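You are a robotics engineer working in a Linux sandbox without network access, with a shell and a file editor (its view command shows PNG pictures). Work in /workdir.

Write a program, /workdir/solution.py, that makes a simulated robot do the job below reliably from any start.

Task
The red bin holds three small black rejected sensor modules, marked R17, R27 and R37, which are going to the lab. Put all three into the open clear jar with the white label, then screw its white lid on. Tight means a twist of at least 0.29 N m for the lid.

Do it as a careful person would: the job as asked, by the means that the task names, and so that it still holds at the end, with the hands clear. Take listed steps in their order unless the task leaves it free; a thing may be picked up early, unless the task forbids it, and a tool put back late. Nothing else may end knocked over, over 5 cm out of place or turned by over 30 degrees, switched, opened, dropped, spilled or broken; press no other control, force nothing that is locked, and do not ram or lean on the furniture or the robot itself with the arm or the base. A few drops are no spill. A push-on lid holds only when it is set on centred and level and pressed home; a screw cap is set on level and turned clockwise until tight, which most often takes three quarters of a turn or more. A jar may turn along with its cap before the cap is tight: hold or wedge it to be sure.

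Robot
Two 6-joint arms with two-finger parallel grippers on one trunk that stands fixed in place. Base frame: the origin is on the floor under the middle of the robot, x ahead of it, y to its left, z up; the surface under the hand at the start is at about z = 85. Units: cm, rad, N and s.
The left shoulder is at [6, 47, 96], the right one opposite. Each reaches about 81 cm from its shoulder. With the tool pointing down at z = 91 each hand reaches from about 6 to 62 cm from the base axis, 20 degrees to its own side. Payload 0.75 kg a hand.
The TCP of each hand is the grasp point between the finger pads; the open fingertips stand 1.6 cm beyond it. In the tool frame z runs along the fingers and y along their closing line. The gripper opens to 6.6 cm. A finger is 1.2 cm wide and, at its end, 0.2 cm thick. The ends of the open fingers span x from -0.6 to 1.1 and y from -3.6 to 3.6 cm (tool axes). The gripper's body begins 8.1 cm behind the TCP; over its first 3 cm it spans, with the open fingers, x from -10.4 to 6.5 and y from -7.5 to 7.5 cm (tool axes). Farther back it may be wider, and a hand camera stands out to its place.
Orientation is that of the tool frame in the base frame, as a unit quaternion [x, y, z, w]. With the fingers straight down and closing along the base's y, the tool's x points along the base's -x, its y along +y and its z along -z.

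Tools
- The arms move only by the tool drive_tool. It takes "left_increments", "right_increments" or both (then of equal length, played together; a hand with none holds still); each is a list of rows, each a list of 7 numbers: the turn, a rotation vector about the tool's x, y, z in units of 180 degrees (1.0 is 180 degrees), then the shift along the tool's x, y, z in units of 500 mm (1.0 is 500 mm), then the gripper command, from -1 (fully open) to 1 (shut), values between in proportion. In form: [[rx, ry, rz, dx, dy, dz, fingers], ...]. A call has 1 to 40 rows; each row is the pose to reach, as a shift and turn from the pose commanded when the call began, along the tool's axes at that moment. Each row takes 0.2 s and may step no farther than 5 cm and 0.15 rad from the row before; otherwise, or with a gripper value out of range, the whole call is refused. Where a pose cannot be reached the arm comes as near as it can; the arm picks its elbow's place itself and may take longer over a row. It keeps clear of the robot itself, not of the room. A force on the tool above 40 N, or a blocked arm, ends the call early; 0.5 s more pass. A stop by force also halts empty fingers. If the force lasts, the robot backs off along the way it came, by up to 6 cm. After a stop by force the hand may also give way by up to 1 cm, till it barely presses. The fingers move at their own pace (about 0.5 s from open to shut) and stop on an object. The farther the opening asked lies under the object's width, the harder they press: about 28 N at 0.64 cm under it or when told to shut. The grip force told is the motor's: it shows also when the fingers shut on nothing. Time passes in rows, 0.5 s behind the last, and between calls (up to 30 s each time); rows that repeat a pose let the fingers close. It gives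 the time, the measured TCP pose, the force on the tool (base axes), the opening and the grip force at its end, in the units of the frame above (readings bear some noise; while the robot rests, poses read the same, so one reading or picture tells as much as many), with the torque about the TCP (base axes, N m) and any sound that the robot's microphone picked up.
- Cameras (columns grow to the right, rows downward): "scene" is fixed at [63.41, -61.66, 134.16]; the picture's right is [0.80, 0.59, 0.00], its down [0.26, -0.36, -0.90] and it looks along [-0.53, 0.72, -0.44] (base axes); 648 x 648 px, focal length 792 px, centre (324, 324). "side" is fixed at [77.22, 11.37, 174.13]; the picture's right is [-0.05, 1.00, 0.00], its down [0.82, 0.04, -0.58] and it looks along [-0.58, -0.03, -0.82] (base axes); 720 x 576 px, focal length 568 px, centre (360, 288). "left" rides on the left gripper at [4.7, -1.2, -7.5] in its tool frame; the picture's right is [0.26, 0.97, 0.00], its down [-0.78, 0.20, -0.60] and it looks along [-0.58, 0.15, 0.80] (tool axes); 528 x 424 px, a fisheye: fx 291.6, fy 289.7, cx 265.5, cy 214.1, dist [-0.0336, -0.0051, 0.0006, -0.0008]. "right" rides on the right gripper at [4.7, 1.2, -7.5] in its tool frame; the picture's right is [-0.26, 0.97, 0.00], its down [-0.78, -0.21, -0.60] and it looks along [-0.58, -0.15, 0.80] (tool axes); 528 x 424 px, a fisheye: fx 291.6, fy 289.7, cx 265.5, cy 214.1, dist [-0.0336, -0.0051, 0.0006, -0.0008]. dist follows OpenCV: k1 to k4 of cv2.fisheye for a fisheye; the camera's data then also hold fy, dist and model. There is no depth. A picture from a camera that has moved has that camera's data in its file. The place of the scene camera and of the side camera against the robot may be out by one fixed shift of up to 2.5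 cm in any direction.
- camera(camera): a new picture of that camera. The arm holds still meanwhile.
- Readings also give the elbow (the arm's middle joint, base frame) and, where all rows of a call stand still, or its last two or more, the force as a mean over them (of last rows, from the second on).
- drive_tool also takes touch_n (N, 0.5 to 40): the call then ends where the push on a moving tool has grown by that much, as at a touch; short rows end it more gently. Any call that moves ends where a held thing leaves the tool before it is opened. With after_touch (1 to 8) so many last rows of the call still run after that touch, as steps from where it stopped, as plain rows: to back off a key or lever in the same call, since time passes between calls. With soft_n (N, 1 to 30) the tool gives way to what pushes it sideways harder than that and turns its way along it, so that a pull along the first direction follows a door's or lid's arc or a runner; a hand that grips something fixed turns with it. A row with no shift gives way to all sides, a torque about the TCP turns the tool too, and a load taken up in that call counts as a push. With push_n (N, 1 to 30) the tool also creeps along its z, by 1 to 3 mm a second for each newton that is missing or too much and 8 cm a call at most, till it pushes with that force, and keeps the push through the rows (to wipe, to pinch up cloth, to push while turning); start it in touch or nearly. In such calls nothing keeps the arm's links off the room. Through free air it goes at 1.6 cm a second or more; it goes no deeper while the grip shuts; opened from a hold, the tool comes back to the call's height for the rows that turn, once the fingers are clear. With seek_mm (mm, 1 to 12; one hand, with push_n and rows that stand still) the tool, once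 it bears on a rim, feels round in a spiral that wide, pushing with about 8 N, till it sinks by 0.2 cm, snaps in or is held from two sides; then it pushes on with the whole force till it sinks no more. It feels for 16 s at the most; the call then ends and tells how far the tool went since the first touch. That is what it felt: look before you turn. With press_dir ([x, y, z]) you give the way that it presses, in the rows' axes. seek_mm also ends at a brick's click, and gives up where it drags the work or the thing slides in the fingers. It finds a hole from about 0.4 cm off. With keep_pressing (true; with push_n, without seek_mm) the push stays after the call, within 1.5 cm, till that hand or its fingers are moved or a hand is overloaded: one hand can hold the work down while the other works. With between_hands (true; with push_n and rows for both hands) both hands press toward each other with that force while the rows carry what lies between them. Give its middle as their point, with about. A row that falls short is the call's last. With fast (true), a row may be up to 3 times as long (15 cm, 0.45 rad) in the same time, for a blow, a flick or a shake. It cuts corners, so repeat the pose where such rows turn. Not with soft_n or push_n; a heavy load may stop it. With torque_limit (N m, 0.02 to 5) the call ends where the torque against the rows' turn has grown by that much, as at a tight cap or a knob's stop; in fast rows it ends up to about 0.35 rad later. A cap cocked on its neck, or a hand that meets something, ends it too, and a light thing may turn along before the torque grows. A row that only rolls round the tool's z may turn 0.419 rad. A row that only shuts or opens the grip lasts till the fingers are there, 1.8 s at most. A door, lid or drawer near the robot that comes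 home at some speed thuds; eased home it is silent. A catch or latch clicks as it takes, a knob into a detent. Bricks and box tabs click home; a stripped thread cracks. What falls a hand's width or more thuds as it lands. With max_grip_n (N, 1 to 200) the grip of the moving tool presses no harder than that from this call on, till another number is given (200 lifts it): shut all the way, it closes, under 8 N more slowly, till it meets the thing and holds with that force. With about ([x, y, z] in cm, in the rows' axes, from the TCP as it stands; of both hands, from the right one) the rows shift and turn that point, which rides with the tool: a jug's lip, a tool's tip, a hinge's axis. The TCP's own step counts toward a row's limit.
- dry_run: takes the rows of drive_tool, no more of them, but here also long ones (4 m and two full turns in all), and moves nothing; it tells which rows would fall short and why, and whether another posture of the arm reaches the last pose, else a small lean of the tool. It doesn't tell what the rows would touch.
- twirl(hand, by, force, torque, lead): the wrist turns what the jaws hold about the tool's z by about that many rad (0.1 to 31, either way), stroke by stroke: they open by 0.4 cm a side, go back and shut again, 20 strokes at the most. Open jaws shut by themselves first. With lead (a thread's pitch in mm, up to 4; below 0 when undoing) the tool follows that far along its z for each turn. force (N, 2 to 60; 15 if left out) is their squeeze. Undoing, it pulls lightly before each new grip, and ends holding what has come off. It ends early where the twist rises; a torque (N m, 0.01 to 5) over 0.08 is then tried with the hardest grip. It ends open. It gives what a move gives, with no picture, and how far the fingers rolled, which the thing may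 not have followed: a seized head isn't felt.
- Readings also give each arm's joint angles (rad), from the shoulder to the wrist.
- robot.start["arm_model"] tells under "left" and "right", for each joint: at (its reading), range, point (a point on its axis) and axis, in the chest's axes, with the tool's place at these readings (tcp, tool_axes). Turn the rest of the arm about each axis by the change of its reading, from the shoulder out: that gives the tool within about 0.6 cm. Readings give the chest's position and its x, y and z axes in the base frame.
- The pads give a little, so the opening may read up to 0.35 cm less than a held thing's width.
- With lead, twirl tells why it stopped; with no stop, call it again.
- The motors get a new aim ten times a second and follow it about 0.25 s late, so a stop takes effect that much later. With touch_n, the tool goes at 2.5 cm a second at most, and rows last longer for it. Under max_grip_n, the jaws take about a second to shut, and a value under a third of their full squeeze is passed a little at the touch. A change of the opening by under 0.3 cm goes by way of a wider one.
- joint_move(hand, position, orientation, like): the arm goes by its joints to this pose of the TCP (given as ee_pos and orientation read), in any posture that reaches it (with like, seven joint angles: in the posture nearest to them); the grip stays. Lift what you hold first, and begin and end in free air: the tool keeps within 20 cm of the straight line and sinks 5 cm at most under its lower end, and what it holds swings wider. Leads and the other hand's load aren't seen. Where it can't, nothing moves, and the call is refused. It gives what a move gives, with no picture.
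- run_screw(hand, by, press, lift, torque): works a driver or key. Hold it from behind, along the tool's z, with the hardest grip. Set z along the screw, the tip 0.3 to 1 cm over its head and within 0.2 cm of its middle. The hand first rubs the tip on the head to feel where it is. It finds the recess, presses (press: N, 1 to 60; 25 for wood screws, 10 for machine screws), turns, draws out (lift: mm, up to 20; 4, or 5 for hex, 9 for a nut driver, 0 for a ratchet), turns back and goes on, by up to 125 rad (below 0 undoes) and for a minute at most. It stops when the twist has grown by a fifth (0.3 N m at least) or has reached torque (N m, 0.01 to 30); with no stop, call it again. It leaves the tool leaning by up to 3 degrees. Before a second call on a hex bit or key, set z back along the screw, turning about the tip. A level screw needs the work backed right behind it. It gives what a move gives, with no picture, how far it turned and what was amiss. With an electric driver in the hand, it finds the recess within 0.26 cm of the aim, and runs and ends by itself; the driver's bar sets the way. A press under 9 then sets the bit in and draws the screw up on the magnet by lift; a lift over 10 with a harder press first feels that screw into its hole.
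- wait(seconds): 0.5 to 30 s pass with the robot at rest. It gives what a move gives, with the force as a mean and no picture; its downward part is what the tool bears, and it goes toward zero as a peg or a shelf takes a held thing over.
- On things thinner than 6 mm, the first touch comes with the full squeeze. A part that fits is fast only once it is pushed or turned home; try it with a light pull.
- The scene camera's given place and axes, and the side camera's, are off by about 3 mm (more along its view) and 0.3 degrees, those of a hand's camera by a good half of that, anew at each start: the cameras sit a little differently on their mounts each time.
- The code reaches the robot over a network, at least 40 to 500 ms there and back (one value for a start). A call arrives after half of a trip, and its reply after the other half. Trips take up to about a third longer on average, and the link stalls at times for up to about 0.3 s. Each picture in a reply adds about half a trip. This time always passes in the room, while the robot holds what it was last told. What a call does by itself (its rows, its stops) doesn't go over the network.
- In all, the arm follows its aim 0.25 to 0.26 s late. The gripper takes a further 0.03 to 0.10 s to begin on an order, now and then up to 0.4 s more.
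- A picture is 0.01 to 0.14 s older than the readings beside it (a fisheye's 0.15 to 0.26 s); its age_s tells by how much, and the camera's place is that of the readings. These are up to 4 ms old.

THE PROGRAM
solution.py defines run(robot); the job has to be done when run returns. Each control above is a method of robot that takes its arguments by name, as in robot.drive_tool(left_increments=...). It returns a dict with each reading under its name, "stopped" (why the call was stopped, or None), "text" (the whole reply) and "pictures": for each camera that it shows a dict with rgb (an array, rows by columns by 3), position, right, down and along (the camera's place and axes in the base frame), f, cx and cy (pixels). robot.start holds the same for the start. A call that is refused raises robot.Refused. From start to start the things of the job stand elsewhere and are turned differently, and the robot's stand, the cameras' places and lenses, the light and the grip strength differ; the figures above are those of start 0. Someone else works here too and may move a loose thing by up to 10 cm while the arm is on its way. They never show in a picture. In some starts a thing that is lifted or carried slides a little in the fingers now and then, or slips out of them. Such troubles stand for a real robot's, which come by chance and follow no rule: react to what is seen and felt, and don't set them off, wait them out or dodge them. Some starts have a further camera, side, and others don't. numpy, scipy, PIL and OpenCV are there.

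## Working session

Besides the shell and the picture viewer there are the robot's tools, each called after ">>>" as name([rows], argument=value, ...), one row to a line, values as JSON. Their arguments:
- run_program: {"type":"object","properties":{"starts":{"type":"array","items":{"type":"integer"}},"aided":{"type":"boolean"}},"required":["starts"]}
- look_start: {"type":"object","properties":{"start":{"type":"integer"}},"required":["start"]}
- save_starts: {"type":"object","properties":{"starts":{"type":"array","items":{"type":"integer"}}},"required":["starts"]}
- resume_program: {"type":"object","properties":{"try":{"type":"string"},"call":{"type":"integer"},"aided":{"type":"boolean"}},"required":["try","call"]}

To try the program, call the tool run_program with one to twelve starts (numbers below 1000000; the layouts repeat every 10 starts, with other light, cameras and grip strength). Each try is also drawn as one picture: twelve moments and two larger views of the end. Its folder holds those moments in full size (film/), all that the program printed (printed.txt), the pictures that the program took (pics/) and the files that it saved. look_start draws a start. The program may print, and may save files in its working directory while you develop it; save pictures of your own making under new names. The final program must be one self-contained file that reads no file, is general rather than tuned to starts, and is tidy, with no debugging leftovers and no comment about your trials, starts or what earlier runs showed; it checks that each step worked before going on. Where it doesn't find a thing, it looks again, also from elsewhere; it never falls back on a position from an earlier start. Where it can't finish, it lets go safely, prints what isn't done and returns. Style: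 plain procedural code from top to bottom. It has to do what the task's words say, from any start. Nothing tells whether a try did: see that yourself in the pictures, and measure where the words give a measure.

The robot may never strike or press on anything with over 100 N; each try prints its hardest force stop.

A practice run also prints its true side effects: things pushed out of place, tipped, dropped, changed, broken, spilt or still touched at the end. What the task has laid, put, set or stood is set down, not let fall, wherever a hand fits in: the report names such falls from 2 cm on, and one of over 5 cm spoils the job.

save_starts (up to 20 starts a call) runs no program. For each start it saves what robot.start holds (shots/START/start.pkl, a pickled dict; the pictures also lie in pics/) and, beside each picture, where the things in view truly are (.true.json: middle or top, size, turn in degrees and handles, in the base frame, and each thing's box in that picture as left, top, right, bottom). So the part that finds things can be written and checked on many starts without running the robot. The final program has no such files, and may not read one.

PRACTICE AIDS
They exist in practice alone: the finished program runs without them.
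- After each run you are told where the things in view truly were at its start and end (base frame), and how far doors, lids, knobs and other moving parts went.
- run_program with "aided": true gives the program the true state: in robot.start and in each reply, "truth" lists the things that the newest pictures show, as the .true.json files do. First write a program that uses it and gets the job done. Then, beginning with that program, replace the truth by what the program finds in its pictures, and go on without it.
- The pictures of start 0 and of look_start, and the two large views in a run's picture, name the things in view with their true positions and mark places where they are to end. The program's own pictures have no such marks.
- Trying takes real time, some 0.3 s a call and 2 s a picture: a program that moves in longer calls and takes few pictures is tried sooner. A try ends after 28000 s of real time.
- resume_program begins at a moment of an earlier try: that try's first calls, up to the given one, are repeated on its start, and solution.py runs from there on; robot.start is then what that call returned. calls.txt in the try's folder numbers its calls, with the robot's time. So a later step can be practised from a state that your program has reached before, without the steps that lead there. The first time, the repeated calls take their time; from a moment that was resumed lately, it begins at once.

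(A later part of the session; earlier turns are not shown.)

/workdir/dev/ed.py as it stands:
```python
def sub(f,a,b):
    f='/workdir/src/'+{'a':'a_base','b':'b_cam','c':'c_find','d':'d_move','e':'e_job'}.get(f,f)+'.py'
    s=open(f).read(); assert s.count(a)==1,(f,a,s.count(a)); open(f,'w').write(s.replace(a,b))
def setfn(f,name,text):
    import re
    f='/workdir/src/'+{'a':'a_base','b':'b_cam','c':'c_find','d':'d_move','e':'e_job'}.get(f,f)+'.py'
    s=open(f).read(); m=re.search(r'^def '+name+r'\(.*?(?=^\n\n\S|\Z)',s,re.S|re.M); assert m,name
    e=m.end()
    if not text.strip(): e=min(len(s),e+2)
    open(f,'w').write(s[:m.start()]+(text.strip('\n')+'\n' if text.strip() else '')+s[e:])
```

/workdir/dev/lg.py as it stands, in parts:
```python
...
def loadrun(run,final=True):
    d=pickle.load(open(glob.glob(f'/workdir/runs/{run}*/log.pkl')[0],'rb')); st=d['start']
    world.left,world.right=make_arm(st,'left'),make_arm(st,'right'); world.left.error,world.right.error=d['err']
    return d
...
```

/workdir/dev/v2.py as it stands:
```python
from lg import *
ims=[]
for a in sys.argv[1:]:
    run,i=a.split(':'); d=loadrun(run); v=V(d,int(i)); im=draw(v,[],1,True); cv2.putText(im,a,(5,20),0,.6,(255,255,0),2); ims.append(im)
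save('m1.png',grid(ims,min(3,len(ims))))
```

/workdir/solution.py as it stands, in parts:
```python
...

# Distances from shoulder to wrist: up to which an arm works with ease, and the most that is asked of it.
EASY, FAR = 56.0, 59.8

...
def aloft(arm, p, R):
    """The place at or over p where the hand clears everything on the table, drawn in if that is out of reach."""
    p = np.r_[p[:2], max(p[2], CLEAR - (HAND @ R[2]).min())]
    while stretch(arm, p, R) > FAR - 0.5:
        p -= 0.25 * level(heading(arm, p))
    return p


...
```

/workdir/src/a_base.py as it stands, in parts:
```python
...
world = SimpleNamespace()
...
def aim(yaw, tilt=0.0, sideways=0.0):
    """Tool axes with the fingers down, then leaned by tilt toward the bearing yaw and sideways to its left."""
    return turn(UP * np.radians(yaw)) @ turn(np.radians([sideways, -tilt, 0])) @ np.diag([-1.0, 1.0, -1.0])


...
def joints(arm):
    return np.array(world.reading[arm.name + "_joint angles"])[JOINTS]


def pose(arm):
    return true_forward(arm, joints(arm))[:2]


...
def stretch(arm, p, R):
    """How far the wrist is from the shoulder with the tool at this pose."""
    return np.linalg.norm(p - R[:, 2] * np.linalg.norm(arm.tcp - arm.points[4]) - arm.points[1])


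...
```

```bash
cd /workdir && dev/ev 035; n=$(grep -n 'stopped in' runs/035_start51/trace.txt | head -1 | cut -d: -f1); sed -n "$((n-22)),$((n+22))p" runs/035_start51/trace.txt | cut -c1-230
```

```text
== 035_start51
 173.7 jar [41.6, -11.2, 89.4] -116.0 0; 304.2 pick_module = False; 358.9 ** ['stops so far: 1, the hardest at 40 N', 'stopped in row 3 (left hand): the force on the tool passed; 361.1 ** ['stops so far: 1, the hardest at 40 N']; 362.7 ** ['stops so far: 1, the hardest at 40 N']; 364.1 ** ['stops so far: 1, the hardest at 40 N']; 366.9 ** ['stops so far: 1, the hardest at 40 N']; 368.9 ** ['stops so far: 1, the hardest at 40 N']; 377.3 ** ['stops so far: 1, the hardest at 40 N']; 378.3 bin [51.2, 2.6, 87.5] -90.0 0; 380.3 ** ['stops so far: 1, the hardest at 40 N']; 384.0 ** ['stops so far: 1, the hardest at 40 N']; 386.4 ** ['stops so far: 1, the hardest at 40 N']; 390.2 ** ['stops so far: 1, the hardest at 40 N']; 391.4 ** ['stops so far: 1, the hardest at 40 N']; 394.1 ** ['stops so far: 1, the hardest at 40 N']; 400.5 ** ['stops so far: 1, the hardest at 40 N']; 410.1 ** ['stops so far: 1, the hardest at 40 N']; 416.9 ** ['stops so far: 1, the hardest at 40 N']; 417.7 ** ['stops so far: 1, the hardest at 40 N']; 424.9 ** ['stops so far: 1, the hardest at 40 N']; 432.5 ** ['stops so far: 1, the hardest at 40 N']; 436.4 ** ['stops so far: 1, the hardest at 40 N']; 439.0 ** ['stops so far: 1, the hardest at 40 N']; 441.2 ** ['stops so far: 1, the hardest at 40 N']; 442.8 ** ['stops so far: 1, the hardest at 40 N']; 444.4 ** ['stops so far: 1, the hardest at 40 N']; 445.9 ** ['stops so far: 1, the hardest at 40 N']; 448.1 ** ['stops so far: 1, the hardest at 40 N']; 449.7 ** ['stops so far: 1, the hardest at 40 N']; 454.6 ** ['stops so far: 1, the hardest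 at 40 N']; 456.1 ** ['stops so far: 1, the hardest at 40 N']; 458.5 ** ['stops so far: 1, the hardest at 40 N']; 458.5 pick_module = False; 460.3 ** ['stops so far: 1, the hardest at 40 N']; 468.1 ** ['stops so far: 1, the hardest at 40 N']; 475.8 ** ['stops so far: 1, the hardest at 40 N']; 476.5 ** ['stops so far: 1, the hardest at 40 N']; 483.2 ** ['stops so far: 1, the hardest at 40 N']; 489.6 ** ['stops so far: 1, the hardest at 40 N']; 498.4 ** ['stops so far: 1, the hardest at 40 N']; 504.8 ** ['stops so far: 1, the hardest at 40 N']; 505.8 ** ['stops so far: 1, the hardest at 40 N']; 514.2 ** ['stops so far: 1, the hardest at 40 N']; 522.4 ** ['stops so far: 1, the hardest at 40 N']; 526.4 ** ['stops so far: 1, the hardest at 40 N']; 529.1 ** ['stops so far: 1, the hardest at 40 N']; 531.2 ** ['stops so far: 1, the hardest at 40 N']; 532.8 ** ['stops so far: 1, the hardest at 40 N']; 534.4 ** ['stops so far: 1, the hardest at 40 N']; 536.1 ** ['stops so far: 1, the hardest at 40 N']; 538.0 ** ['stops so far: 1, the hardest at 40 N']; 539.6 ** ['stops so far: 1, the hardest at 40 N']; 541.2 ** ['stops so far: 1, the hardest at 40 N']; 543.8 ** ['stops so far: 1, the hardest at 40 N']; 545.8 ** ['stops so far: 1, the hardest at 40 N']; 552.6 ** ['stops so far: 1, the hardest at 40 N']; 555.6 ** ['stops so far: 1, the hardest at 40 N']; 557.2 ** ['stops so far: 1, the hardest at 40 N']; 560.8 ** ['stops so far: 1, the hardest at 40 N']; 563.2 ** ['stops so far: 1, the hardest at 40 N']; 567.0 ** ['stops so far: 1, the hardest at 40 N']; 568.0 ** ['stops so far: 1, the hardest at 40 N']; 575.3 ** ['stops so far: 1, the hardest at 40 N']; 580.9 ** ['stops so far: 1, the hardest at 40 N']; 581.7 ** ['stops so far: 1, the hardest at 40 N']; 588.3 ** ['stops so far: 1,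 the hardest at 40 N']; 594.7 ** ['stops so far: 1, the hardest at 40 N']; 597.3 ** ['stops so far: 1, the hardest at 40 N']; 603.1 ** ['stops so far: 1, the hardest at 40 N']; 608.7 ** ['stops so far: 1, the hardest at 40 N']; 615.5 ** ['stops so far: 1, the hardest at 40 N']; 619.9 ** ['stops so far: 1, the hardest at 40 N']; 623.1 ** ['stops so far: 1, the hardest at 40 N']; 624.9 ** ['stops so far: 1, the hardest at 40 N']; 626.5 ** ['stops so far: 1, the hardest at 40 N']; 628.1 ** ['stops so far: 1, the hardest at 40 N']; 632.5 ** ['stops so far: 1, the hardest at 40 N']; 634.0 ** ['stops so far: 1, the hardest at 40 N']; 635.6 ** ['stops so far: 1, the hardest at 40 N']; 636.4 ** ['stops so far: 1, the hardest at 40 N']; 642.6 ** ['stops so far: 1, the hardest at 40 N']; 646.3 ** ['stops so far: 1, the hardest at 40 N']; 649.4 ** ['stops so far: 1, the hardest at 40 N']; 651.8 ** ['stops so far: 1, the hardest at 40 N']; 653.4 ** ['stops so far: 1, the hardest at 40 N']; 654.9 ** ['stops so far: 1, the hardest at 40 N']; 656.9 ** ['stops so far: 1, the hardest at 40 N']; 659.3 ** ['stops so far: 1, the hardest at 40 N']; 664.9 ** ['stops so far: 1, the hardest at 40 N']; 666.5 ** ['stops so far: 1, the hardest at 40 N']; 671.1 ** ['stops so far: 1, the hardest at 40 N']; 672.6 ** ['stops so far: 1, the hardest at 40 N']; 674.2 ** ['stops so far: 1, the hardest at 40 N']; 676.2 ** ['stops so far: 1, the hardest at 40 N']; 678.0 ** ['stops so far: 1, the hardest at 40 N']; 680.0 ** ['stops so far: 1, the hardest at 40 N']; 687.8 ** ['stops so far: 1, the hardest at 40 N']; 689.2 ** ['stops so far: 1, the hardest at 40 N']; 690.8 ** ['stops so far: 1, the hardest at 40 N']; 692.4 ** ['stops so far: 1, the hardest at 40 N']; 694.0 ** ['stops so far: 1, the hardest at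 40 N']; 695.6 ** ['stops so far: 1, the hardest at 40 N']; 697.2 ** ['stops so far: 1, the hardest at 40 N']; 698.2 ** ['stops so far: 1, the hardest at 40 N']; 702.4 ** ['stops so far: 1, the hardest at 40 N']; 703.5 jar [41.9, -11.3, 89.6] -116.0 0; 705.5 ** ['stops so far: 1, the hardest at 40 N']; 707.1 ** ['stops so far: 1, the hardest at 40 N']; 710.1 ** ['stops so far: 1, the hardest at 40 N']; 711.4 ** ['stops so far: 1, the hardest at 40 N']; 713.0 ** ['stops so far: 1, the hardest at 40 N']; 714.6 ** ['stops so far: 1, the hardest at 40 N']; 716.2 ** ['stops so far: 1, the hardest at 40 N']; 717.8 ** ['stops so far: 1, the hardest at 40 N']; 719.4 ** ['stops so far: 1, the hardest at 40 N']; 721.0 ** ['stops so far: 1, the hardest at 40 N']; 722.6 ** ['stops so far: 1, the hardest at 40 N']; 724.2 ** ['stops so far: 1, the hardest at 40 N']; 725.8 ** ['stops so far: 1, the hardest at 40 N']; 727.3 ** ['stops so far: 1, the hardest at 40 N']; 728.3 ** ['stops so far: 1, the hardest at 40 N']; 732.5 ** ['stops so far: 1, the hardest at 40 N']; 735.5 ** ['stops so far: 1, the hardest at 40 N']; 738.5 ** ['stops so far: 1, the hardest at 40 N']; 739.9 ** ['stops so far: 1, the hardest at 40 N']; 741.5 ** ['stops so far: 1, the hardest at 40 N']; 743.0 ** ['stops so far: 1, the hardest at 40 N']; 744.6 ** ['stops so far: 1, the hardest at 40 N']; 746.2 ** ['stops so far: 1, the hardest at 40 N']; 747.8 ** ['stops so far: 1, the hardest at 40 N']; 749.4 ** ['stops so far: 1, the hardest at 40 N']; 751.0 ** ['stops so far: 1, the hardest at 40 N']; 752.6 ** ['stops so far: 1, the hardest at 40 N']; 754.2 ** ['stops so far: 1, the hardest at 40 N']; 755.7 ** ['stops so far: 1, the hardest at 40 N']; 756.7 ** ['stops so far: 1, the hardest at 40 N']; 761.1 ** ['stops so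 far: 1, the hardest at 40 N']; 762.7 ** ['stops so far: 1, the hardest at 40 N']; 764.3 ** ['stops so far: 1, the hardest at 40 N']; 767.4 ** ['stops so far: 1, the hardest at 40 N']; 770.4 ** ['stops so far: 1, the hardest at 40 N']; 771.9 ** ['stops so far: 1, the hardest at 40 N']; 773.5 ** ['stops so far: 1, the hardest at 40 N']; 775.0 ** ['stops so far: 1, the hardest at 40 N']; 776.6 ** ['stops so far: 1, the hardest at 40 N']; 778.2 ** ['stops so far: 1, the hardest at 40 N']; 779.8 ** ['stops so far: 1, the hardest at 40 N']; 781.4 ** ['stops so far: 1, the hardest at 40 N']; 783.0 ** ['stops so far: 1, the hardest at 40 N']; 784.5 ** ['stops so far: 1, the hardest at 40 N']; 786.1 ** ['stops so far: 1, the hardest at 40 N']; 787.7 ** ['stops so far: 1, the hardest at 40 N']; 788.7 ** ['stops so far: 1, the hardest at 40 N']; 792.9 ** ['stops so far: 1, the hardest at 40 N']; 794.5 ** ['stops so far: 1, the hardest at 40 N']; 796.1 ** ['stops so far: 1, the hardest at 40 N']; 797.7 ** ['stops so far: 1, the hardest at 40 N']; 800.9 ** ['stops so far: 1, the hardest at 40 N']; 803.8 ** ['stops so far: 1, the hardest at 40 N']; 805.2 ** ['stops so far: 1, the hardest at 40 N']; 806.8 ** ['stops so far: 1, the hardest at 40 N']; 808.4 ** ['stops so far: 1, the hardest at 40 N']; 810.0 ** ['stops so far: 1, the hardest at 40 N']; 811.5 ** ['stops so far: 1, the hardest at 40 N']; 813.4 ** ['stops so far: 1, the hardest at 40 N']; 815.8 ** ['stops so far: 1, the hardest at 40 N']; 816.8 ** ['stops so far: 1, the hardest at 40 N']; 820.0 ** ['stops so far: 1, the hardest at 40 N']; 822.4 ** ['stops so far: 1, the hardest at 40 N']; 829.2 ** ['stops so far: 1, the hardest at 40 N']; 836.0 ** ['stops so far: 1, the hardest at 40 N']; 844.0 ** ['stops so far: 1, the hardest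 at 40 N']; 846.2 ** ['stops so far: 1, the hardest at 40 N']; 851.4 ** ['stops so far: 1, the hardest at 40 N']; 853.0 ** ['stops so far: 1, the hardest at 40 N']; 856.0 ** ['stops so far: 1, the hardest at 40 N']; 859.6 ** ['stops so far: 1, the hardest at 40 N']; 861.0 ** ['stops so far: 1, the hardest at 40 N']; 862.8 ** ['stops so far: 1, the hardest at 40 N']; 865.4 ** ['stops so far: 1, the hardest at 40 N']; 867.0 ** ['stops so far: 1, the hardest at 40 N']; 868.6 ** ['stops so far: 1, the hardest at 40 N']; 870.2 ** ['stops so far: 1, the hardest at 40 N']; 871.2 ** ['stops so far: 1, the hardest at 40 N']; 873.6 ** ['stops so far: 1, the hardest at 40 N']; 874.6 jar [43.8, -16.0, 89.4] -120.0 0; 880.2 ** ['stops so far: 1, the hardest at 40 N']; 885.4 ** ['stops so far: 1, the hardest at 40 N'];
== 035_start55
 179.4 jar [36.2, -14.1, 89.4] 28.0 0; 450.2 jar [36.1, -14.4, 89.5] 28.0 0; 652.5 jar [35.9, -14.0, 89.4] 19.0 0; 685.6 jar [44.8, -14.4, 89.4] 19.0 0;
 304.2    look_down [51.12  2.34 85.  ] 24
 306.9     move right [48.61 -3.09 98.78] R(1,18,9) = 0.13 -> [-0.09  0.02 -0.09]
 322.6     travel right [ 21. -35. 108.] R(35,0,0) = None -> [-0.09 -0.2   0.23]
 323.3     fingers left 6.60 = 6.60 
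 337.1     travel left [ 48.87   6.31 100.96] R(-3,20,-14) = None -> [ 0.23  0.08 -0.48]
 338.2     view 24 left
 338.2    look_down = <>
 338.2    find_bin = <[51.2   2.26 85.  ]> 
 338.2    find_modules <> [51.2   2.26 85.  ] 12 = [<[51.02  2.8  85.3 ] 0.00> <[52.8  -4.78 85.3 ] 177.80>] 
 338.2   modules_in_bin = [<[51.02  2.8  85.3 ] 0.00> <[52.8  -4.78 85.3 ] 177.80>]
 338.2   plan_module <[51.02  2.8  85.3 ] 0.00> = <left [51.62  2.8  85.75] R(-0,16,-3) o2.7 c4.8 None> 
 338.2   plan_module <[52.8  -4.78 85.3 ] 177.80> = <right [52.98 -5.08 86.65] R(15,21,0) o0.3 c8.8 [-1.4   2.42  0.  ]> 
 338.2   pick_module <[51.02  2.8  85.3 ] 0.00> <left [51.62  2.8  85.75] R(-0,16,-3) o2.7 c4.8 None>
 338.2    close_in <[51.02  2.8  85.3 ] 0.00> <left [51.62  2.8  85.75] R(-0,16,-3) o2.7 c4.8 None>
 341.7     fingers left 4.30 = 4.31 
 345.9     travel left [48.83  3.38 96.54] R(-0,16,-3) = None -> [-1.04  1.14  1.7 ]
 347.0     view 25 left
 347.0     find_modules <> [51.02  2.8  85.3 ] 6 = [<[51.16  2.87 85.3 ] 0.00>] 
 353.2     move left [50.49  3.16 91.26] R(-0,16,-3) = 0.16 -> [-0.06  0.08 -0.13]
 354.4     view 26 left
 354.4     find_modules <> [51.16  2.87 85.3 ] 6 = [<[51.3   2.94 85.3 ] 0.00>] 
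 355.8     fingers left 2.70 = 2.70 
 358.9     **  ['stops so far: 1, the hardest at 40 N', 'stopped in row 3 (left hand): the force on the tool passed its limit at 40 N (the readings are from after the stop); the commanded pose is now the measured one']
 358.9     move left [51.49  3.07 88.48] R(-0,16,-3) = 0.19 -> [ 0.06  0.09 -0.16]
 358.9    close_in = [51.87  3.   87.14]
 361.1    **  ['stops so far: 1, the hardest at 40 N']
 361.1    move left [51.87  3.   86.59] R(-0,16,-3) = 0.73 -> [-0.02 -0.13  0.72]
 361.1    touch_down left [51.87  3.   87.14] R(-0,16,-3) = 87.30 -> [-0.02 -0.13  0.17]
 362.7    **  ['stops so far: 1, the hardest at 40 N']
 362.7    move left [51.87  3.   87.4 ] R(-0,16,-3) = 0.15 -> [-0.08 -0.12 -0.06]
 364.1    **  ['stops so far: 1, the hardest at 40 N']
 364.1    fingers left 0 14 = 1.42 
 366.9    **  ['stops so far: 1, the hardest at 40 N']
 366.9    move left [50.22  3.31 93.4 ] R(-0,16,-3) = 0.26 -> [ 0.09  0.07 -0.24]
 366.9   pick_module = True
 366.9   put_in_jar left
 368.9    **  ['stops so far: 1, the hardest at 40 N']
 368.9    move left [48.53  5.14 98.43] R(-0,16,-3) = 0.24 -> [ 0.03  0.01 -0.24]
 377.3    **  ['stops so far: 1, the hardest at 40 N']
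 377.3    travel left [ 41.29 -10.96  95.33] R(-59,50,0) = None -> [-0.05  0.04  2.81]
 378.3    TRUTH mod [41.5, -10.8, 96.9] -150.0 34
 378.3    TRUTH mod [52.9, -4.2, 85.7] -92.0 0
 378.3    TRUTH bin [51.2, 2.6, 87.5] -90.0 0
 378.3    view 27 left
 378.3    fit_circle [ 41.64 -11.55  92.25] <7.25> 1.30 = [[ 41.91 -11.92  92.12] 0.65] 
```

```bash
cd /workdir/dev && cat > t11.py <<'E'
from lg import *
rows=[]
for f in sorted(glob.glob('/workdir/runs/029*/log.pkl')+glob.glob('/workdir/runs/03[2-5]*/log.pkl')):
    r=f.split('/')[-2]; d=loadrun(r)
    for i,l in enumerate(d['log']):
        if l['arm'] and any(t in l['tag'] for t in('close_in','look_down','photograph','carry_jar')):
            world.reading=l['reading']; arm=getattr(world,l['arm']); p,R=pose(arm)
            F=np.array(l['reading'][l['arm']+'_wrist_force']); rows.append((stretch(arm,p,R),np.linalg.norm(F),np.degrees(joints(arm)[2])))
            if r=='035_start51' and i in(24,25,26): print(i,p,rows[-1],F)
rows=np.array(rows)
for a,b in zip([20,40,50,54,56,57,58,58.5,59,59.5],[40,50,54,56,57,58,58.5,59,59.5,61]):
    m=(rows[:,0]>=a)&(rows[:,0]<b)
    if m.any(): print(a,b,m.sum(),'F med %.1f max %.1f'%(np.median(rows[m,1]),rows[m,1].max()),'elbow %.0f'%np.median(rows[m,2]))
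d=loadrun('035_start51'); arm=world.left; print('goal stretch',stretch(arm,np.array([51.49,3.07,88.48]),aim(0,16,-3)),stretch(arm,np.array([51.49,3.07,88.48]),aim(0,16,3)))
print(np.linalg.norm(arm.points[2]-arm.points[1])+np.linalg.norm(arm.points[4]-arm.points[2]))
E
python t11.py; python v2.py 035_start51:25 035_start51:26 035_start51:27; grep -l "stopped in" ../runs/02[5-9]*/trace.txt ../runs/03*/trace.txt
```

```text
24 [ 49.09   6.4  100.6 ] (np.float64(57.505619499504874), np.float64(20.27461466958127), np.float64(48.12845479098915)) [ 13.9 -13.3   6.4]
25 [47.71  4.43 98.23] (np.float64(59.2530243517279), np.float64(11.129240764760192), np.float64(35.408791739084876)) [-6.4  7.1 -5.7]
26 [50.44  3.24 91.13] (np.float64(59.63031154050097), np.float64(5.903388857258177), np.float64(31.684566070734526)) [ 4.  -4.3  0.6]
20 40 51 F med 3.0 max 15.2 elbow 124
40 50 195 F med 4.0 max 14.5 elbow 88
50 54 168 F med 6.2 max 17.6 elbow 75
54 56 148 F med 8.2 max 19.9 elbow 60
56 57 127 F med 9.9 max 22.5 elbow 52
57 58 73 F med 12.3 max 23.8 elbow 49
58 58.5 14 F med 13.3 max 22.9 elbow 43
58.5 59 13 F med 10.5 max 25.4 elbow 38
59 59.5 19 F med 13.9 max 27.1 elbow 35
59.5 61 5 F med 17.8 max 22.8 elbow 32
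goal stretch 59.80529132281235 61.30260061025965
60.58718803415903
../runs/031_start37/trace.txt
../runs/035_start51/trace.txt
```

View /workdir/dev/m1.png

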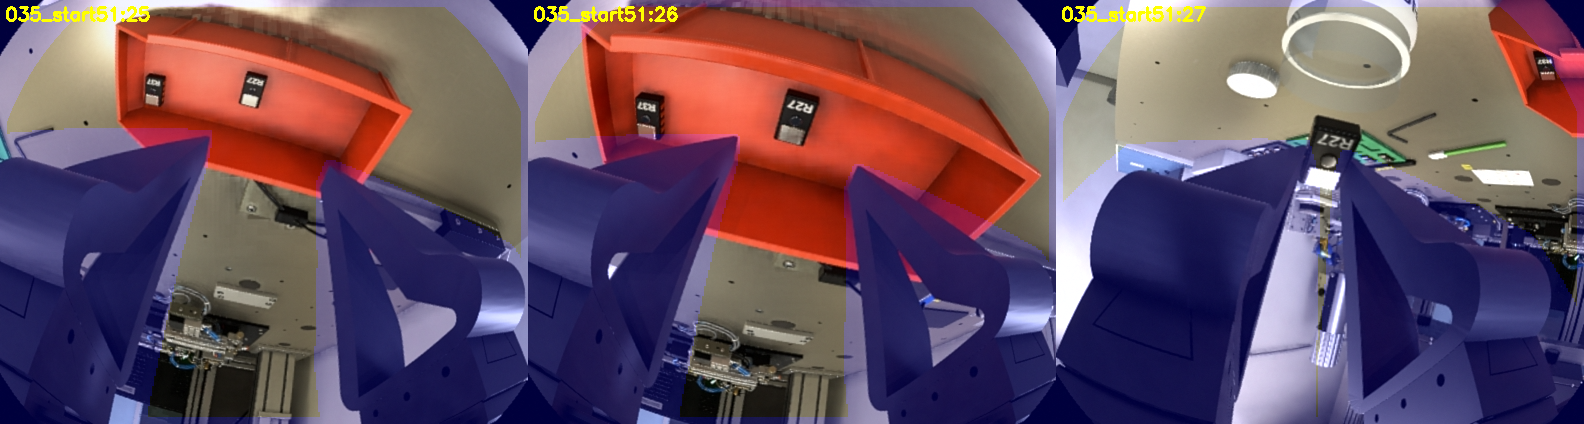

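```bash
cd /workdir/dev && cat > e1.py <<'E'
from ed import *
sub('a','''# Distances from shoulder to wrist: up to which an arm works with ease, and the most that is asked of it.
EASY, FAR = 56.0, 59.8''','''# Distances from shoulder to wrist: up to which an arm works with ease, swings freely, and reaches at all.
EASY, SWING, FAR = 56.0, 58.5, 59.8''')
sub('d','while stretch(arm, p, R) > FAR - 0.5:','while stretch(arm, p, R) > SWING:')
E
python e1.py; cd ..; dev/mk final; diff solution.py solution_final_034.py; cp solution.py solution_final_036.py; md5sum solution.py
```

```text
46,47c46,47
< # Distances from shoulder to wrist: up to which an arm works with ease, swings freely, and reaches at all.
< EASY, SWING, FAR = 56.0, 58.5, 59.8
---
> # Distances from shoulder to wrist: up to which an arm works with ease, and the most that is asked of it.
> EASY, FAR = 56.0, 59.8
638c638
<     while stretch(arm, p, R) > SWING:
---
>     while stretch(arm, p, R) > FAR - 0.5:
2fa860531faadf5dc6db7b940e201106  solution.py
```

>>> run_program(starts=[58,59,60,61,62,63,64,65,66,67,71,74])

```text
start 58: the program ran to its end; ended at 659 s after 300 calls; force stops 0; side effects: none; picture: runs/036_start58/film.png
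truly, at the start (base frame, cm): rejected sensor module middle [47.9, 18.2, 85.7], turned -90.0 degrees; nozzle tip jar middle [37.7, -12.8, 89.4], turned 136.0 degrees; rejected sensor module middle [48.0, 14.2, 85.7], turned -90.0 degrees; rejected sensor module middle [48.1, 10.2, 85.7], turned -90.0 degrees; red reject bin middle [48.0, 13.6, 87.5], turned -90.0 degrees; lid middle [45.0, -24.0, 85.7], turned -90.0 degrees; hex key middle [60.0, -10.4, 85.2], turned -70.0 degrees
truly, at the end (base frame, cm): rejected sensor module middle [38.2, -13.6, 85.8], turned -165.0 degrees; nozzle tip jar middle [37.8, -12.7, 89.4], turned 136.0 degrees; rejected sensor module middle [36.8, -11.4, 86.7], turned -143.0 degrees; rejected sensor module middle [38.2, -12.6, 87.0], turned 61.0 degrees; lid middle [37.8, -12.7, 93.4], turned 5.0 degrees; red reject bin middle [48.0, 13.6, 87.5], turned -90.0 degrees; sensor module middle [58.8, -37.5, 85.7], turned -90.0 degrees; sensor module middle [58.8, -41.1, 85.7], turned -90.0 degrees
truly, parts that move: top drawer slides from 0 (shut) to 380 (open) mm: 0 at the start, 0 to 0 on the way, 0 at the end; middle drawer slides from 0 (shut) to 380 (open) mm: 0 at the start, 0 to 0 on the way, 0 at the end
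Done: the 3 modules are in the jar, and its lid was tightened to 0.45 N m.

start 59: the program ran to its end; ended at 722 s after 315 calls; force stops 0; side effects: none; picture: runs/036_start59/film.png
truly, at the start (base frame, cm): rejected sensor module middle [45.5, 17.6, 85.7], turned -90.0 degrees; nozzle tip jar middle [34.4, -3.6, 89.4], turned -60.0 degrees; rejected sensor module middle [45.6, 13.6, 85.7], turned -90.0 degrees; rejected sensor module middle [45.7, 9.6, 85.7], turned -90.0 degrees; lid middle [40.0, -19.0, 85.7], turned -90.0 degrees; red reject bin middle [45.6, 13.0, 87.5], turned -90.0 degrees; hex key middle [57.6, -11.0, 85.2], turned -70.0 degrees
truly, at the end (base frame, cm): rejected sensor module middle [33.7, -4.1, 85.8], turned -130.0 degrees; nozzle tip jar middle [33.5, -4.8, 89.4], turned -59.0 degrees; rejected sensor module middle [32.8, -5.7, 85.8], turned -130.0 degrees; rejected sensor module middle [34.3, -4.8, 86.7], turned -138.0 degrees; lid middle [33.5, -4.8, 93.4], turned 10.0 degrees; red reject bin middle [45.6, 13.0, 87.5], turned -90.0 degrees; sensor module middle [56.4, -38.1, 85.7], turned -90.0 degrees; sensor module middle [56.4, -41.7, 85.7], turned -90.0 degrees; sensor module middle [56.4, -45.3, 85.7], turned -90.0 degrees; sensor module middle [56.4, -48.9, 85.7], turned -90.0 degrees; red main switch middle [56.6, -56.2, 90.5], turned to 90.0 degrees (shut 0.0, open 90.0)
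truly, parts that move: red main switch turns from 0 (shut) to 90 (open) degrees: 90 at the start, 90 to 90 on the way, 90 at the end; top drawer slides from 0 (shut) to 380 (open) mm: 0 at the start, 0 to 0 on the way, 0 at the end; middle drawer slides from 0 (shut) to 380 (open) mm: 0 at the start, 0 to 0 on the way, 0 at the end
Done: the 3 modules are in the jar, and its lid was tightened to 0.50 N m.

start 60: the program ran to its end; ended at 814 s after 332 calls; force stops 0; side effects: none; picture: runs/036_start60/film.png
truly, at the start (base frame, cm): rejected sensor module middle [41.1, 7.6, 85.7], turned -90.0 degrees; nozzle tip jar middle [43.5, -12.0, 89.4], turned -2.0 degrees; rejected sensor module middle [41.2, 3.6, 85.7], turned -90.0 degrees; rejected sensor module middle [41.3, -0.4, 85.7], turned -90.0 degrees; lid middle [35.0, -29.0, 85.7], turned -90.0 degrees; red reject bin middle [41.2, 3.0, 87.5], turned -90.0 degrees; hex key middle [53.2, -21.0, 85.2], turned -70.0 degrees; green module tray middle [56.0, -36.0, 85.4], turned -90.0 degrees; sensor module middle [60.0, -30.6, 85.7], turned -90.0 degrees; foam swab middle [59.5, -17.3, 85.4], turned -75.0 degrees; sensor module middle [60.0, -34.2, 85.7], turned -90.0 degrees; sensor module middle [60.0, -37.8, 85.7], turned -90.0 degrees; sensor module middle [60.0, -41.4, 85.7], turned -90.0 degrees; sensor module middle [52.0, -51.7, 85.7], turned -90.0 degrees; top drawer middle [39.4, 9.6, 70.6], slid to 0.0 (shut 0.0, open 38.0); sensor module middle [60.0, -48.1, 85.7], turned -90.0 degrees
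truly, at the end (base frame, cm): rejected sensor module middle [43.0, -11.1, 85.8], turned -153.0 degrees; nozzle tip jar middle [43.0, -12.0, 89.4], turned -1.0 degrees; rejected sensor module middle [41.7, -12.0, 86.4], turned 174.0 degrees; rejected sensor module middle [44.0, -13.0, 86.1], turned -1.0 degrees; lid middle [43.0, -12.0, 93.4], turned 6.0 degrees; hex key middle [53.2, -21.0, 85.2], turned -70.0 degrees; green module tray middle [56.0, -36.0, 85.4], turned -90.0 degrees; red reject bin middle [41.2, 3.0, 87.5], turned -90.0 degrees; sensor module middle [56.0, -48.1, 85.7], turned -90.0 degrees
truly, parts that move: top drawer slides from 0 (shut) to 380 (open) mm: 0 at the start, 0 to 0 on the way, 0 at the end
Done: the 3 modules are in the jar, and its lid was tightened to 0.53 N m.

start 61: the program ran to its end; ended at 733 s after 341 calls; force stops 0; side effects: none; picture: runs/036_start61/film.png
truly, at the start (base frame, cm): rejected sensor module middle [50.5, 7.6, 85.7], turned -90.0 degrees; nozzle tip jar middle [43.8, -17.2, 89.4], turned -114.0 degrees; rejected sensor module middle [50.6, 3.6, 85.7], turned -90.0 degrees; rejected sensor module middle [50.7, -0.4, 85.7], turned -90.0 degrees; lid middle [45.0, -29.0, 85.7], turned -90.0 degrees; red reject bin middle [50.6, 3.0, 87.5], turned -90.0 degrees; hex key middle [62.6, -21.0, 85.2], turned -70.0 degrees
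truly, at the end (base frame, cm): rejected sensor module middle [42.8, -15.4, 85.8], turned -151.0 degrees; nozzle tip jar middle [43.5, -16.1, 89.4], turned -116.0 degrees; rejected sensor module middle [44.7, -15.3, 86.1], turned 56.0 degrees; rejected sensor module middle [43.9, -16.9, 86.5], turned -151.0 degrees; lid middle [43.5, -16.1, 93.4], turned 3.0 degrees
truly, parts that move: top drawer slides from 0 (shut) to 380 (open) mm: 0 at the start, 0 to 0 on the way, 0 at the end; middle drawer slides from 0 (shut) to 380 (open) mm: 0 at the start, 0 to 0 on the way, 0 at the end
Done: the 3 modules are in the jar, and its lid was tightened to 0.54 N m.

start 62: the program ran to its end; ended at 705 s after 318 calls; force stops 0; side effects: none; picture: runs/036_start62/film.png
truly, at the start (base frame, cm): rejected sensor module middle [42.9, 13.9, 85.7], turned -90.0 degrees; nozzle tip jar middle [36.8, -18.1, 89.4], turned 32.0 degrees; rejected sensor module middle [43.0, 9.9, 85.7], turned -90.0 degrees; rejected sensor module middle [43.1, 5.9, 85.7], turned -90.0 degrees; red reject bin middle [43.0, 9.3, 87.5], turned -90.0 degrees; lid middle [40.0, -29.0, 85.7], turned -90.0 degrees; hex key middle [55.0, -14.7, 85.2], turned -70.0 degrees; green module tray middle [57.8, -29.7, 85.4], turned -90.0 degrees
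truly, at the end (base frame, cm): rejected sensor module middle [36.1, -17.5, 85.8], turned 81.0 degrees; nozzle tip jar middle [36.5, -16.9, 89.4], turned 33.0 degrees; rejected sensor module middle [35.9, -15.2, 86.7], turned 23.0 degrees; rejected sensor module middle [36.2, -17.4, 86.7], turned -154.0 degrees; lid middle [36.5, -16.9, 93.4], turned -1.0 degrees; red reject bin middle [43.1, 9.3, 87.5], turned -90.0 degrees; sensor module middle [53.8, -41.8, 85.7], turned -90.0 degrees; sensor module middle [53.8, -45.4, 85.7], turned -90.0 degrees; sensor module middle [53.8, -49.0, 85.7], turned -90.0 degrees; sensor module middle [53.8, -52.6, 85.7], turned -90.0 degrees; sensor module middle [57.8, -41.8, 85.7], turned -90.0 degrees; green module tray middle [57.8, -29.7, 85.4], turned -90.0 degrees; sensor module middle [57.8, -45.4, 85.7], turned -90.0 degrees
truly, parts that move: top drawer slides from 0 (shut) to 380 (open) mm: 0 at the start, 0 to 0 on the way, 0 at the end
Done: the 3 modules are in the jar, and its lid was tightened to 0.54 N m.

start 63: the program ran to its end; ended at 634 s after 306 calls; force stops 0; side effects: none; picture: runs/036_start63/film.png
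truly, at the start (base frame, cm): rejected sensor module middle [47.9, 15.3, 85.7], turned -90.0 degrees; nozzle tip jar middle [40.2, -7.2, 89.4], turned 39.0 degrees; rejected sensor module middle [48.0, 11.3, 85.7], turned -90.0 degrees; rejected sensor module middle [48.1, 7.3, 85.7], turned -90.0 degrees; lid middle [45.0, -24.0, 85.7], turned -90.0 degrees; red reject bin middle [48.0, 10.7, 87.5], turned -90.0 degrees; hex key middle [60.0, -13.3, 85.2], turned -70.0 degrees; green module tray middle [62.8, -28.3, 85.4], turned -90.0 degrees
truly, at the end (base frame, cm): rejected sensor module middle [37.8, -8.4, 85.8], turned -137.0 degrees; nozzle tip jar middle [38.3, -8.3, 89.4], turned 39.0 degrees; rejected sensor module middle [38.3, -9.5, 86.7], turned -94.0 degrees; rejected sensor module middle [39.3, -7.9, 86.7], turned 177.0 degrees; lid middle [38.3, -8.3, 93.4], turned 8.0 degrees; red reject bin middle [48.2, 10.6, 87.5], turned -90.0 degrees
truly, parts that move: top drawer slides from 0 (shut) to 380 (open) mm: 0 at the start, 0 to 0 on the way, 0 at the end
Done: the 3 modules are in the jar, and its lid was tightened to 0.48 N m.

start 64: the program ran to its end; ended at 766 s after 353 calls; force stops 0; side effects: none; picture: runs/036_start64/film.png
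truly, at the start (base frame, cm): rejected sensor module middle [47.9, 16.5, 85.7], turned -90.0 degrees; nozzle tip jar middle [47.5, -14.4, 89.4], turned 76.0 degrees; rejected sensor module middle [48.0, 12.5, 85.7], turned -90.0 degrees; rejected sensor module middle [48.1, 8.5, 85.7], turned -90.0 degrees; lid middle [45.0, -24.0, 85.7], turned -90.0 degrees; red reject bin middle [48.0, 11.9, 87.5], turned -90.0 degrees; hex key middle [60.0, -12.1, 85.2], turned -70.0 degrees; green module tray middle [62.8, -27.1, 85.4], turned -90.0 degrees; sensor module middle [58.8, -39.2, 85.7], turned -90.0 degrees; sensor module middle [66.8, -21.7, 85.7], turned -90.0 degrees; sensor module middle [66.8, -25.3, 85.7], turned -90.0 degrees; foam swab middle [66.3, -8.4, 85.4], turned -75.0 degrees
truly, at the end (base frame, cm): rejected sensor module middle [53.1, -5.5, 85.8], turned -106.0 degrees; nozzle tip jar middle [52.8, -6.8, 89.4], turned 76.0 degrees; rejected sensor module middle [53.1, -8.0, 85.8], turned 101.0 degrees; rejected sensor module middle [52.4, -6.2, 87.0], turned -106.0 degrees; red reject bin middle [48.1, 11.8, 87.5], turned -90.0 degrees; lid middle [52.8, -6.8, 93.4], turned 9.0 degrees
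truly, parts that move: top drawer slides from 0 (shut) to 380 (open) mm: 0 at the start, 0 to 0 on the way, 0 at the end
Done: the 3 modules are in the jar, and its lid was tightened to 0.49 N m.

start 65: the program ran to its end; ended at 800 s after 332 calls; force stops 0; side effects: none; picture: runs/036_start65/film.png
truly, at the start (base frame, cm): rejected sensor module middle [42.9, 10.9, 85.7], turned -90.0 degrees; nozzle tip jar middle [45.7, -14.4, 89.4], turned 28.0 degrees; rejected sensor module middle [43.0, 6.9, 85.7], turned -90.0 degrees; rejected sensor module middle [43.1, 2.9, 85.7], turned -90.0 degrees; red reject bin middle [43.0, 6.3, 87.5], turned -90.0 degrees; lid middle [40.0, -24.0, 85.7], turned -90.0 degrees; hex key middle [55.0, -17.7, 85.2], turned -70.0 degrees
truly, at the end (base frame, cm): rejected sensor module middle [45.8, -12.9, 86.7], turned 149.0 degrees; nozzle tip jar middle [44.7, -14.4, 89.4], turned 3.0 degrees; rejected sensor module middle [44.6, -13.9, 85.8], turned -107.0 degrees; rejected sensor module middle [44.5, -15.4, 86.4], turned 163.0 degrees; lid middle [44.7, -14.4, 93.4], turned -23.0 degrees; red reject bin middle [43.2, 6.1, 87.5], turned -90.0 degrees; green module tray middle [57.8, -32.7, 85.4], turned -90.0 degrees; hex key middle [55.0, -17.7, 85.2], turned -70.0 degrees
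truly, parts that move: red main switch turns from 0 (shut) to 90 (open) degrees: 90 at the start, 90 to 90 on the way, 90 at the end; top drawer slides from 0 (shut) to 380 (open) mm: 0 at the start, 0 to 0 on the way, 0 at the end; middle drawer slides from 0 (shut) to 380 (open) mm: 0 at the start, 0 to 0 on the way, 0 at the end
Done: the 3 modules are in the jar, and its lid was tightened to 0.52 N m.

start 66: the program ran to its end; ended at 566 s after 280 calls; force stops 0; side effects: none; picture: runs/036_start66/film.png
truly, at the start (base frame, cm): rejected sensor module middle [42.9, 22.3, 85.7], turned -90.0 degrees; nozzle tip jar middle [34.6, -5.5, 89.4], turned 17.0 degrees; rejected sensor module middle [43.0, 18.3, 85.7], turned -90.0 degrees; rejected sensor module middle [43.1, 14.3, 85.7], turned -90.0 degrees; lid middle [40.0, -19.0, 85.7], turned -90.0 degrees; red reject bin middle [43.0, 17.7, 87.5], turned -90.0 degrees; hex key middle [55.0, -6.3, 85.2], turned -70.0 degrees; green module tray middle [57.8, -21.3, 85.4], turned -90.0 degrees; foam swab middle [61.3, -2.6, 85.4], turned -75.0 degrees; sensor module middle [61.8, -15.9, 85.7], turned -90.0 degrees; sensor module middle [61.8, -19.5, 85.7], turned -90.0 degrees; sensor module middle [53.8, -33.4, 85.7], turned -90.0 degrees
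truly, at the end (base frame, cm): rejected sensor module middle [34.5, -4.6, 85.8], turned -89.0 degrees; nozzle tip jar middle [34.6, -5.8, 89.4], turned 16.0 degrees; rejected sensor module middle [34.5, -6.8, 85.8], turned 173.0 degrees; rejected sensor module middle [34.9, -5.2, 86.7], turned 166.0 degrees; red reject bin middle [43.0, 17.6, 87.5], turned -90.0 degrees; lid middle [34.6, -5.8, 93.4], turned 1.0 degrees; sensor module middle [53.8, -37.0, 85.7], turned -90.0 degrees; sensor module middle [53.8, -33.4, 85.7], turned -90.0 degrees; sensor module middle [53.8, -40.6, 85.7], turned -90.0 degrees; sensor module middle [53.8, -44.2, 85.7], turned -90.0 degrees; sensor module middle [57.8, -37.0, 85.7], turned -90.0 degrees; sensor module middle [57.8, -33.4, 85.7], turned -90.0 degrees; sensor module middle [57.8, -40.6, 85.7], turned -90.0 degrees; black module tray middle [57.8, -38.8, 85.4], turned -90.0 degrees; sensor module middle [57.8, -44.2, 85.7], turned -90.0 degrees; red main switch middle [56.6, -56.2, 90.5], turned to 90.0 degrees (shut 0.0, open 90.0)
truly, parts that move: top drawer slides from 0 (shut) to 380 (open) mm: 0 at the start, 0 to 0 on the way, 0 at the end; red main switch turns from 0 (shut) to 90 (open) degrees: 90 at the start, 90 to 90 on the way, 90 at the end
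Done: the 3 modules are in the jar, and its lid was tightened to 0.53 N m.

start 67: the program ran to its end; ended at 571 s after 285 calls; force stops 0; side effects: none; picture: runs/036_start67/film.png
truly, at the start (base frame, cm): rejected sensor module middle [42.9, 21.4, 85.7], turned -90.0 degrees; nozzle tip jar middle [32.9, -9.1, 89.4], turned 1.0 degrees; rejected sensor module middle [43.0, 17.4, 85.7], turned -90.0 degrees; rejected sensor module middle [43.1, 13.4, 85.7], turned -90.0 degrees; lid middle [40.0, -19.0, 85.7], turned -90.0 degrees; red reject bin middle [43.0, 16.8, 87.5], turned -90.0 degrees; hex key middle [55.0, -7.2, 85.2], turned -70.0 degrees; green module tray middle [57.8, -22.2, 85.4], turned -90.0 degrees; foam swab middle [61.3, -3.5, 85.4], turned -75.0 degrees; sensor module middle [61.8, -16.8, 85.7], turned -90.0 degrees; sensor module middle [61.8, -20.4, 85.7], turned -90.0 degrees; sensor module middle [53.8, -34.3, 85.7], turned -90.0 degrees
truly, at the end (base frame, cm): rejected sensor module middle [32.7, -10.1, 86.7], turned -145.0 degrees; nozzle tip jar middle [32.6, -8.5, 89.4], turned -12.0 degrees; rejected sensor module middle [32.9, -7.6, 85.8], turned -89.0 degrees; rejected sensor module middle [33.1, -8.0, 86.7], turned -146.0 degrees; lid middle [32.6, -8.5, 93.4], turned -17.0 degrees; red reject bin middle [43.1, 16.7, 87.5], turned -90.0 degrees; sensor module middle [53.8, -34.3, 85.7], turned -90.0 degrees; sensor module middle [53.8, -37.9, 85.7], turned -90.0 degrees; sensor module middle [53.8, -41.5, 85.7], turned -90.0 degrees; sensor module middle [53.8, -45.1, 85.7], turned -90.0 degrees; sensor module middle [57.8, -34.3, 85.7], turned -90.0 degrees; sensor module middle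 [57.8, -37.9, 85.7], turned -90.0 degrees; black module tray middle [57.8, -39.7, 85.4], turned -90.0 degrees; green module tray middle [57.8, -22.2, 85.4], turned -90.0 degrees
truly, parts that move: top drawer slides from 0 (shut) to 380 (open) mm: 0 at the start, 0 to 0 on the way, 0 at the end
Done: the 3 modules are in the jar, and its lid was tightened to 0.51 N m.

start 71: the program ran to its end; ended at 819 s after 341 calls; force stops 1, the hardest at 40 N; side effects: none; picture: runs/036_start71/film.png
truly, at the start (base frame, cm): rejected sensor module middle [50.5, 7.6, 85.7], turned -90.0 degrees; nozzle tip jar middle [43.8, -17.2, 89.4], turned -114.0 degrees; rejected sensor module middle [50.6, 3.6, 85.7], turned -90.0 degrees; rejected sensor module middle [50.7, -0.4, 85.7], turned -90.0 degrees; lid middle [45.0, -29.0, 85.7], turned -90.0 degrees; red reject bin middle [50.6, 3.0, 87.5], turned -90.0 degrees; hex key middle [62.6, -21.0, 85.2], turned -70.0 degrees
truly, at the end (base frame, cm): rejected sensor module middle [42.4, -16.0, 85.8], turned -5.0 degrees; nozzle tip jar middle [43.4, -16.2, 89.4], turned -125.0 degrees; rejected sensor module middle [44.4, -15.9, 85.8], turned -161.0 degrees; rejected sensor module middle [42.8, -16.7, 86.7], turned -26.0 degrees; lid middle [43.4, -16.2, 93.4], turned 9.0 degrees
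truly, parts that move: top drawer slides from 0 (shut) to 380 (open) mm: 0 at the start, 0 to 0 on the way, 0 at the end; middle drawer slides from 0 (shut) to 380 (open) mm: 0 at the start, 0 to 0 on the way, 0 at the end
The jar slipped from the fingers.
Done: the 3 modules are in the jar, and its lid was tightened to 0.47 N m.

start 74: the program ran to its end; ended at 802 s after 338 calls; force stops 0; side effects: none; picture: runs/036_start74/film.png
truly, at the start (base frame, cm): rejected sensor module middle [47.9, 16.5, 85.7], turned -90.0 degrees; nozzle tip jar middle [47.5, -14.4, 89.4], turned 76.0 degrees; rejected sensor module middle [48.0, 12.5, 85.7], turned -90.0 degrees; rejected sensor module middle [48.1, 8.5, 85.7], turned -90.0 degrees; lid middle [45.0, -24.0, 85.7], turned -90.0 degrees; red reject bin middle [48.0, 11.9, 87.5], turned -90.0 degrees; hex key middle [60.0, -12.1, 85.2], turned -70.0 degrees; green module tray middle [62.8, -27.1, 85.4], turned -90.0 degrees; sensor module middle [58.8, -39.2, 85.7], turned -90.0 degrees; sensor module middle [66.8, -21.7, 85.7], turned -90.0 degrees
truly, at the end (base frame, cm): rejected sensor module middle [46.0, -12.9, 85.8], turned 129.0 degrees; nozzle tip jar middle [46.7, -13.9, 89.4], turned 76.0 degrees; rejected sensor module middle [46.7, -14.3, 86.4], turned -141.0 degrees; rejected sensor module middle [47.2, -14.7, 87.1], turned -146.0 degrees; lid middle [46.7, -13.9, 93.4], turned 8.0 degrees; red reject bin middle [48.3, 11.5, 87.5], turned -90.0 degrees; sensor module middle [58.8, -39.2, 85.7], turned -90.0 degrees; sensor module middle [58.8, -42.8, 85.7], turned -90.0 degrees; sensor module middle [58.8, -46.4, 85.7], turned -90.0 degrees
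truly, parts that move: top drawer slides from 0 (shut) to 380 (open) mm: 0 at the start, 0 to 0 on the way, 0 at the end; middle drawer slides from 0 (shut) to 380 (open) mm: 0 at the start, 0 to 0 on the way, 0 at the end
Done: the 3 modules are in the jar, and its lid was tightened to 0.47 N m.
```

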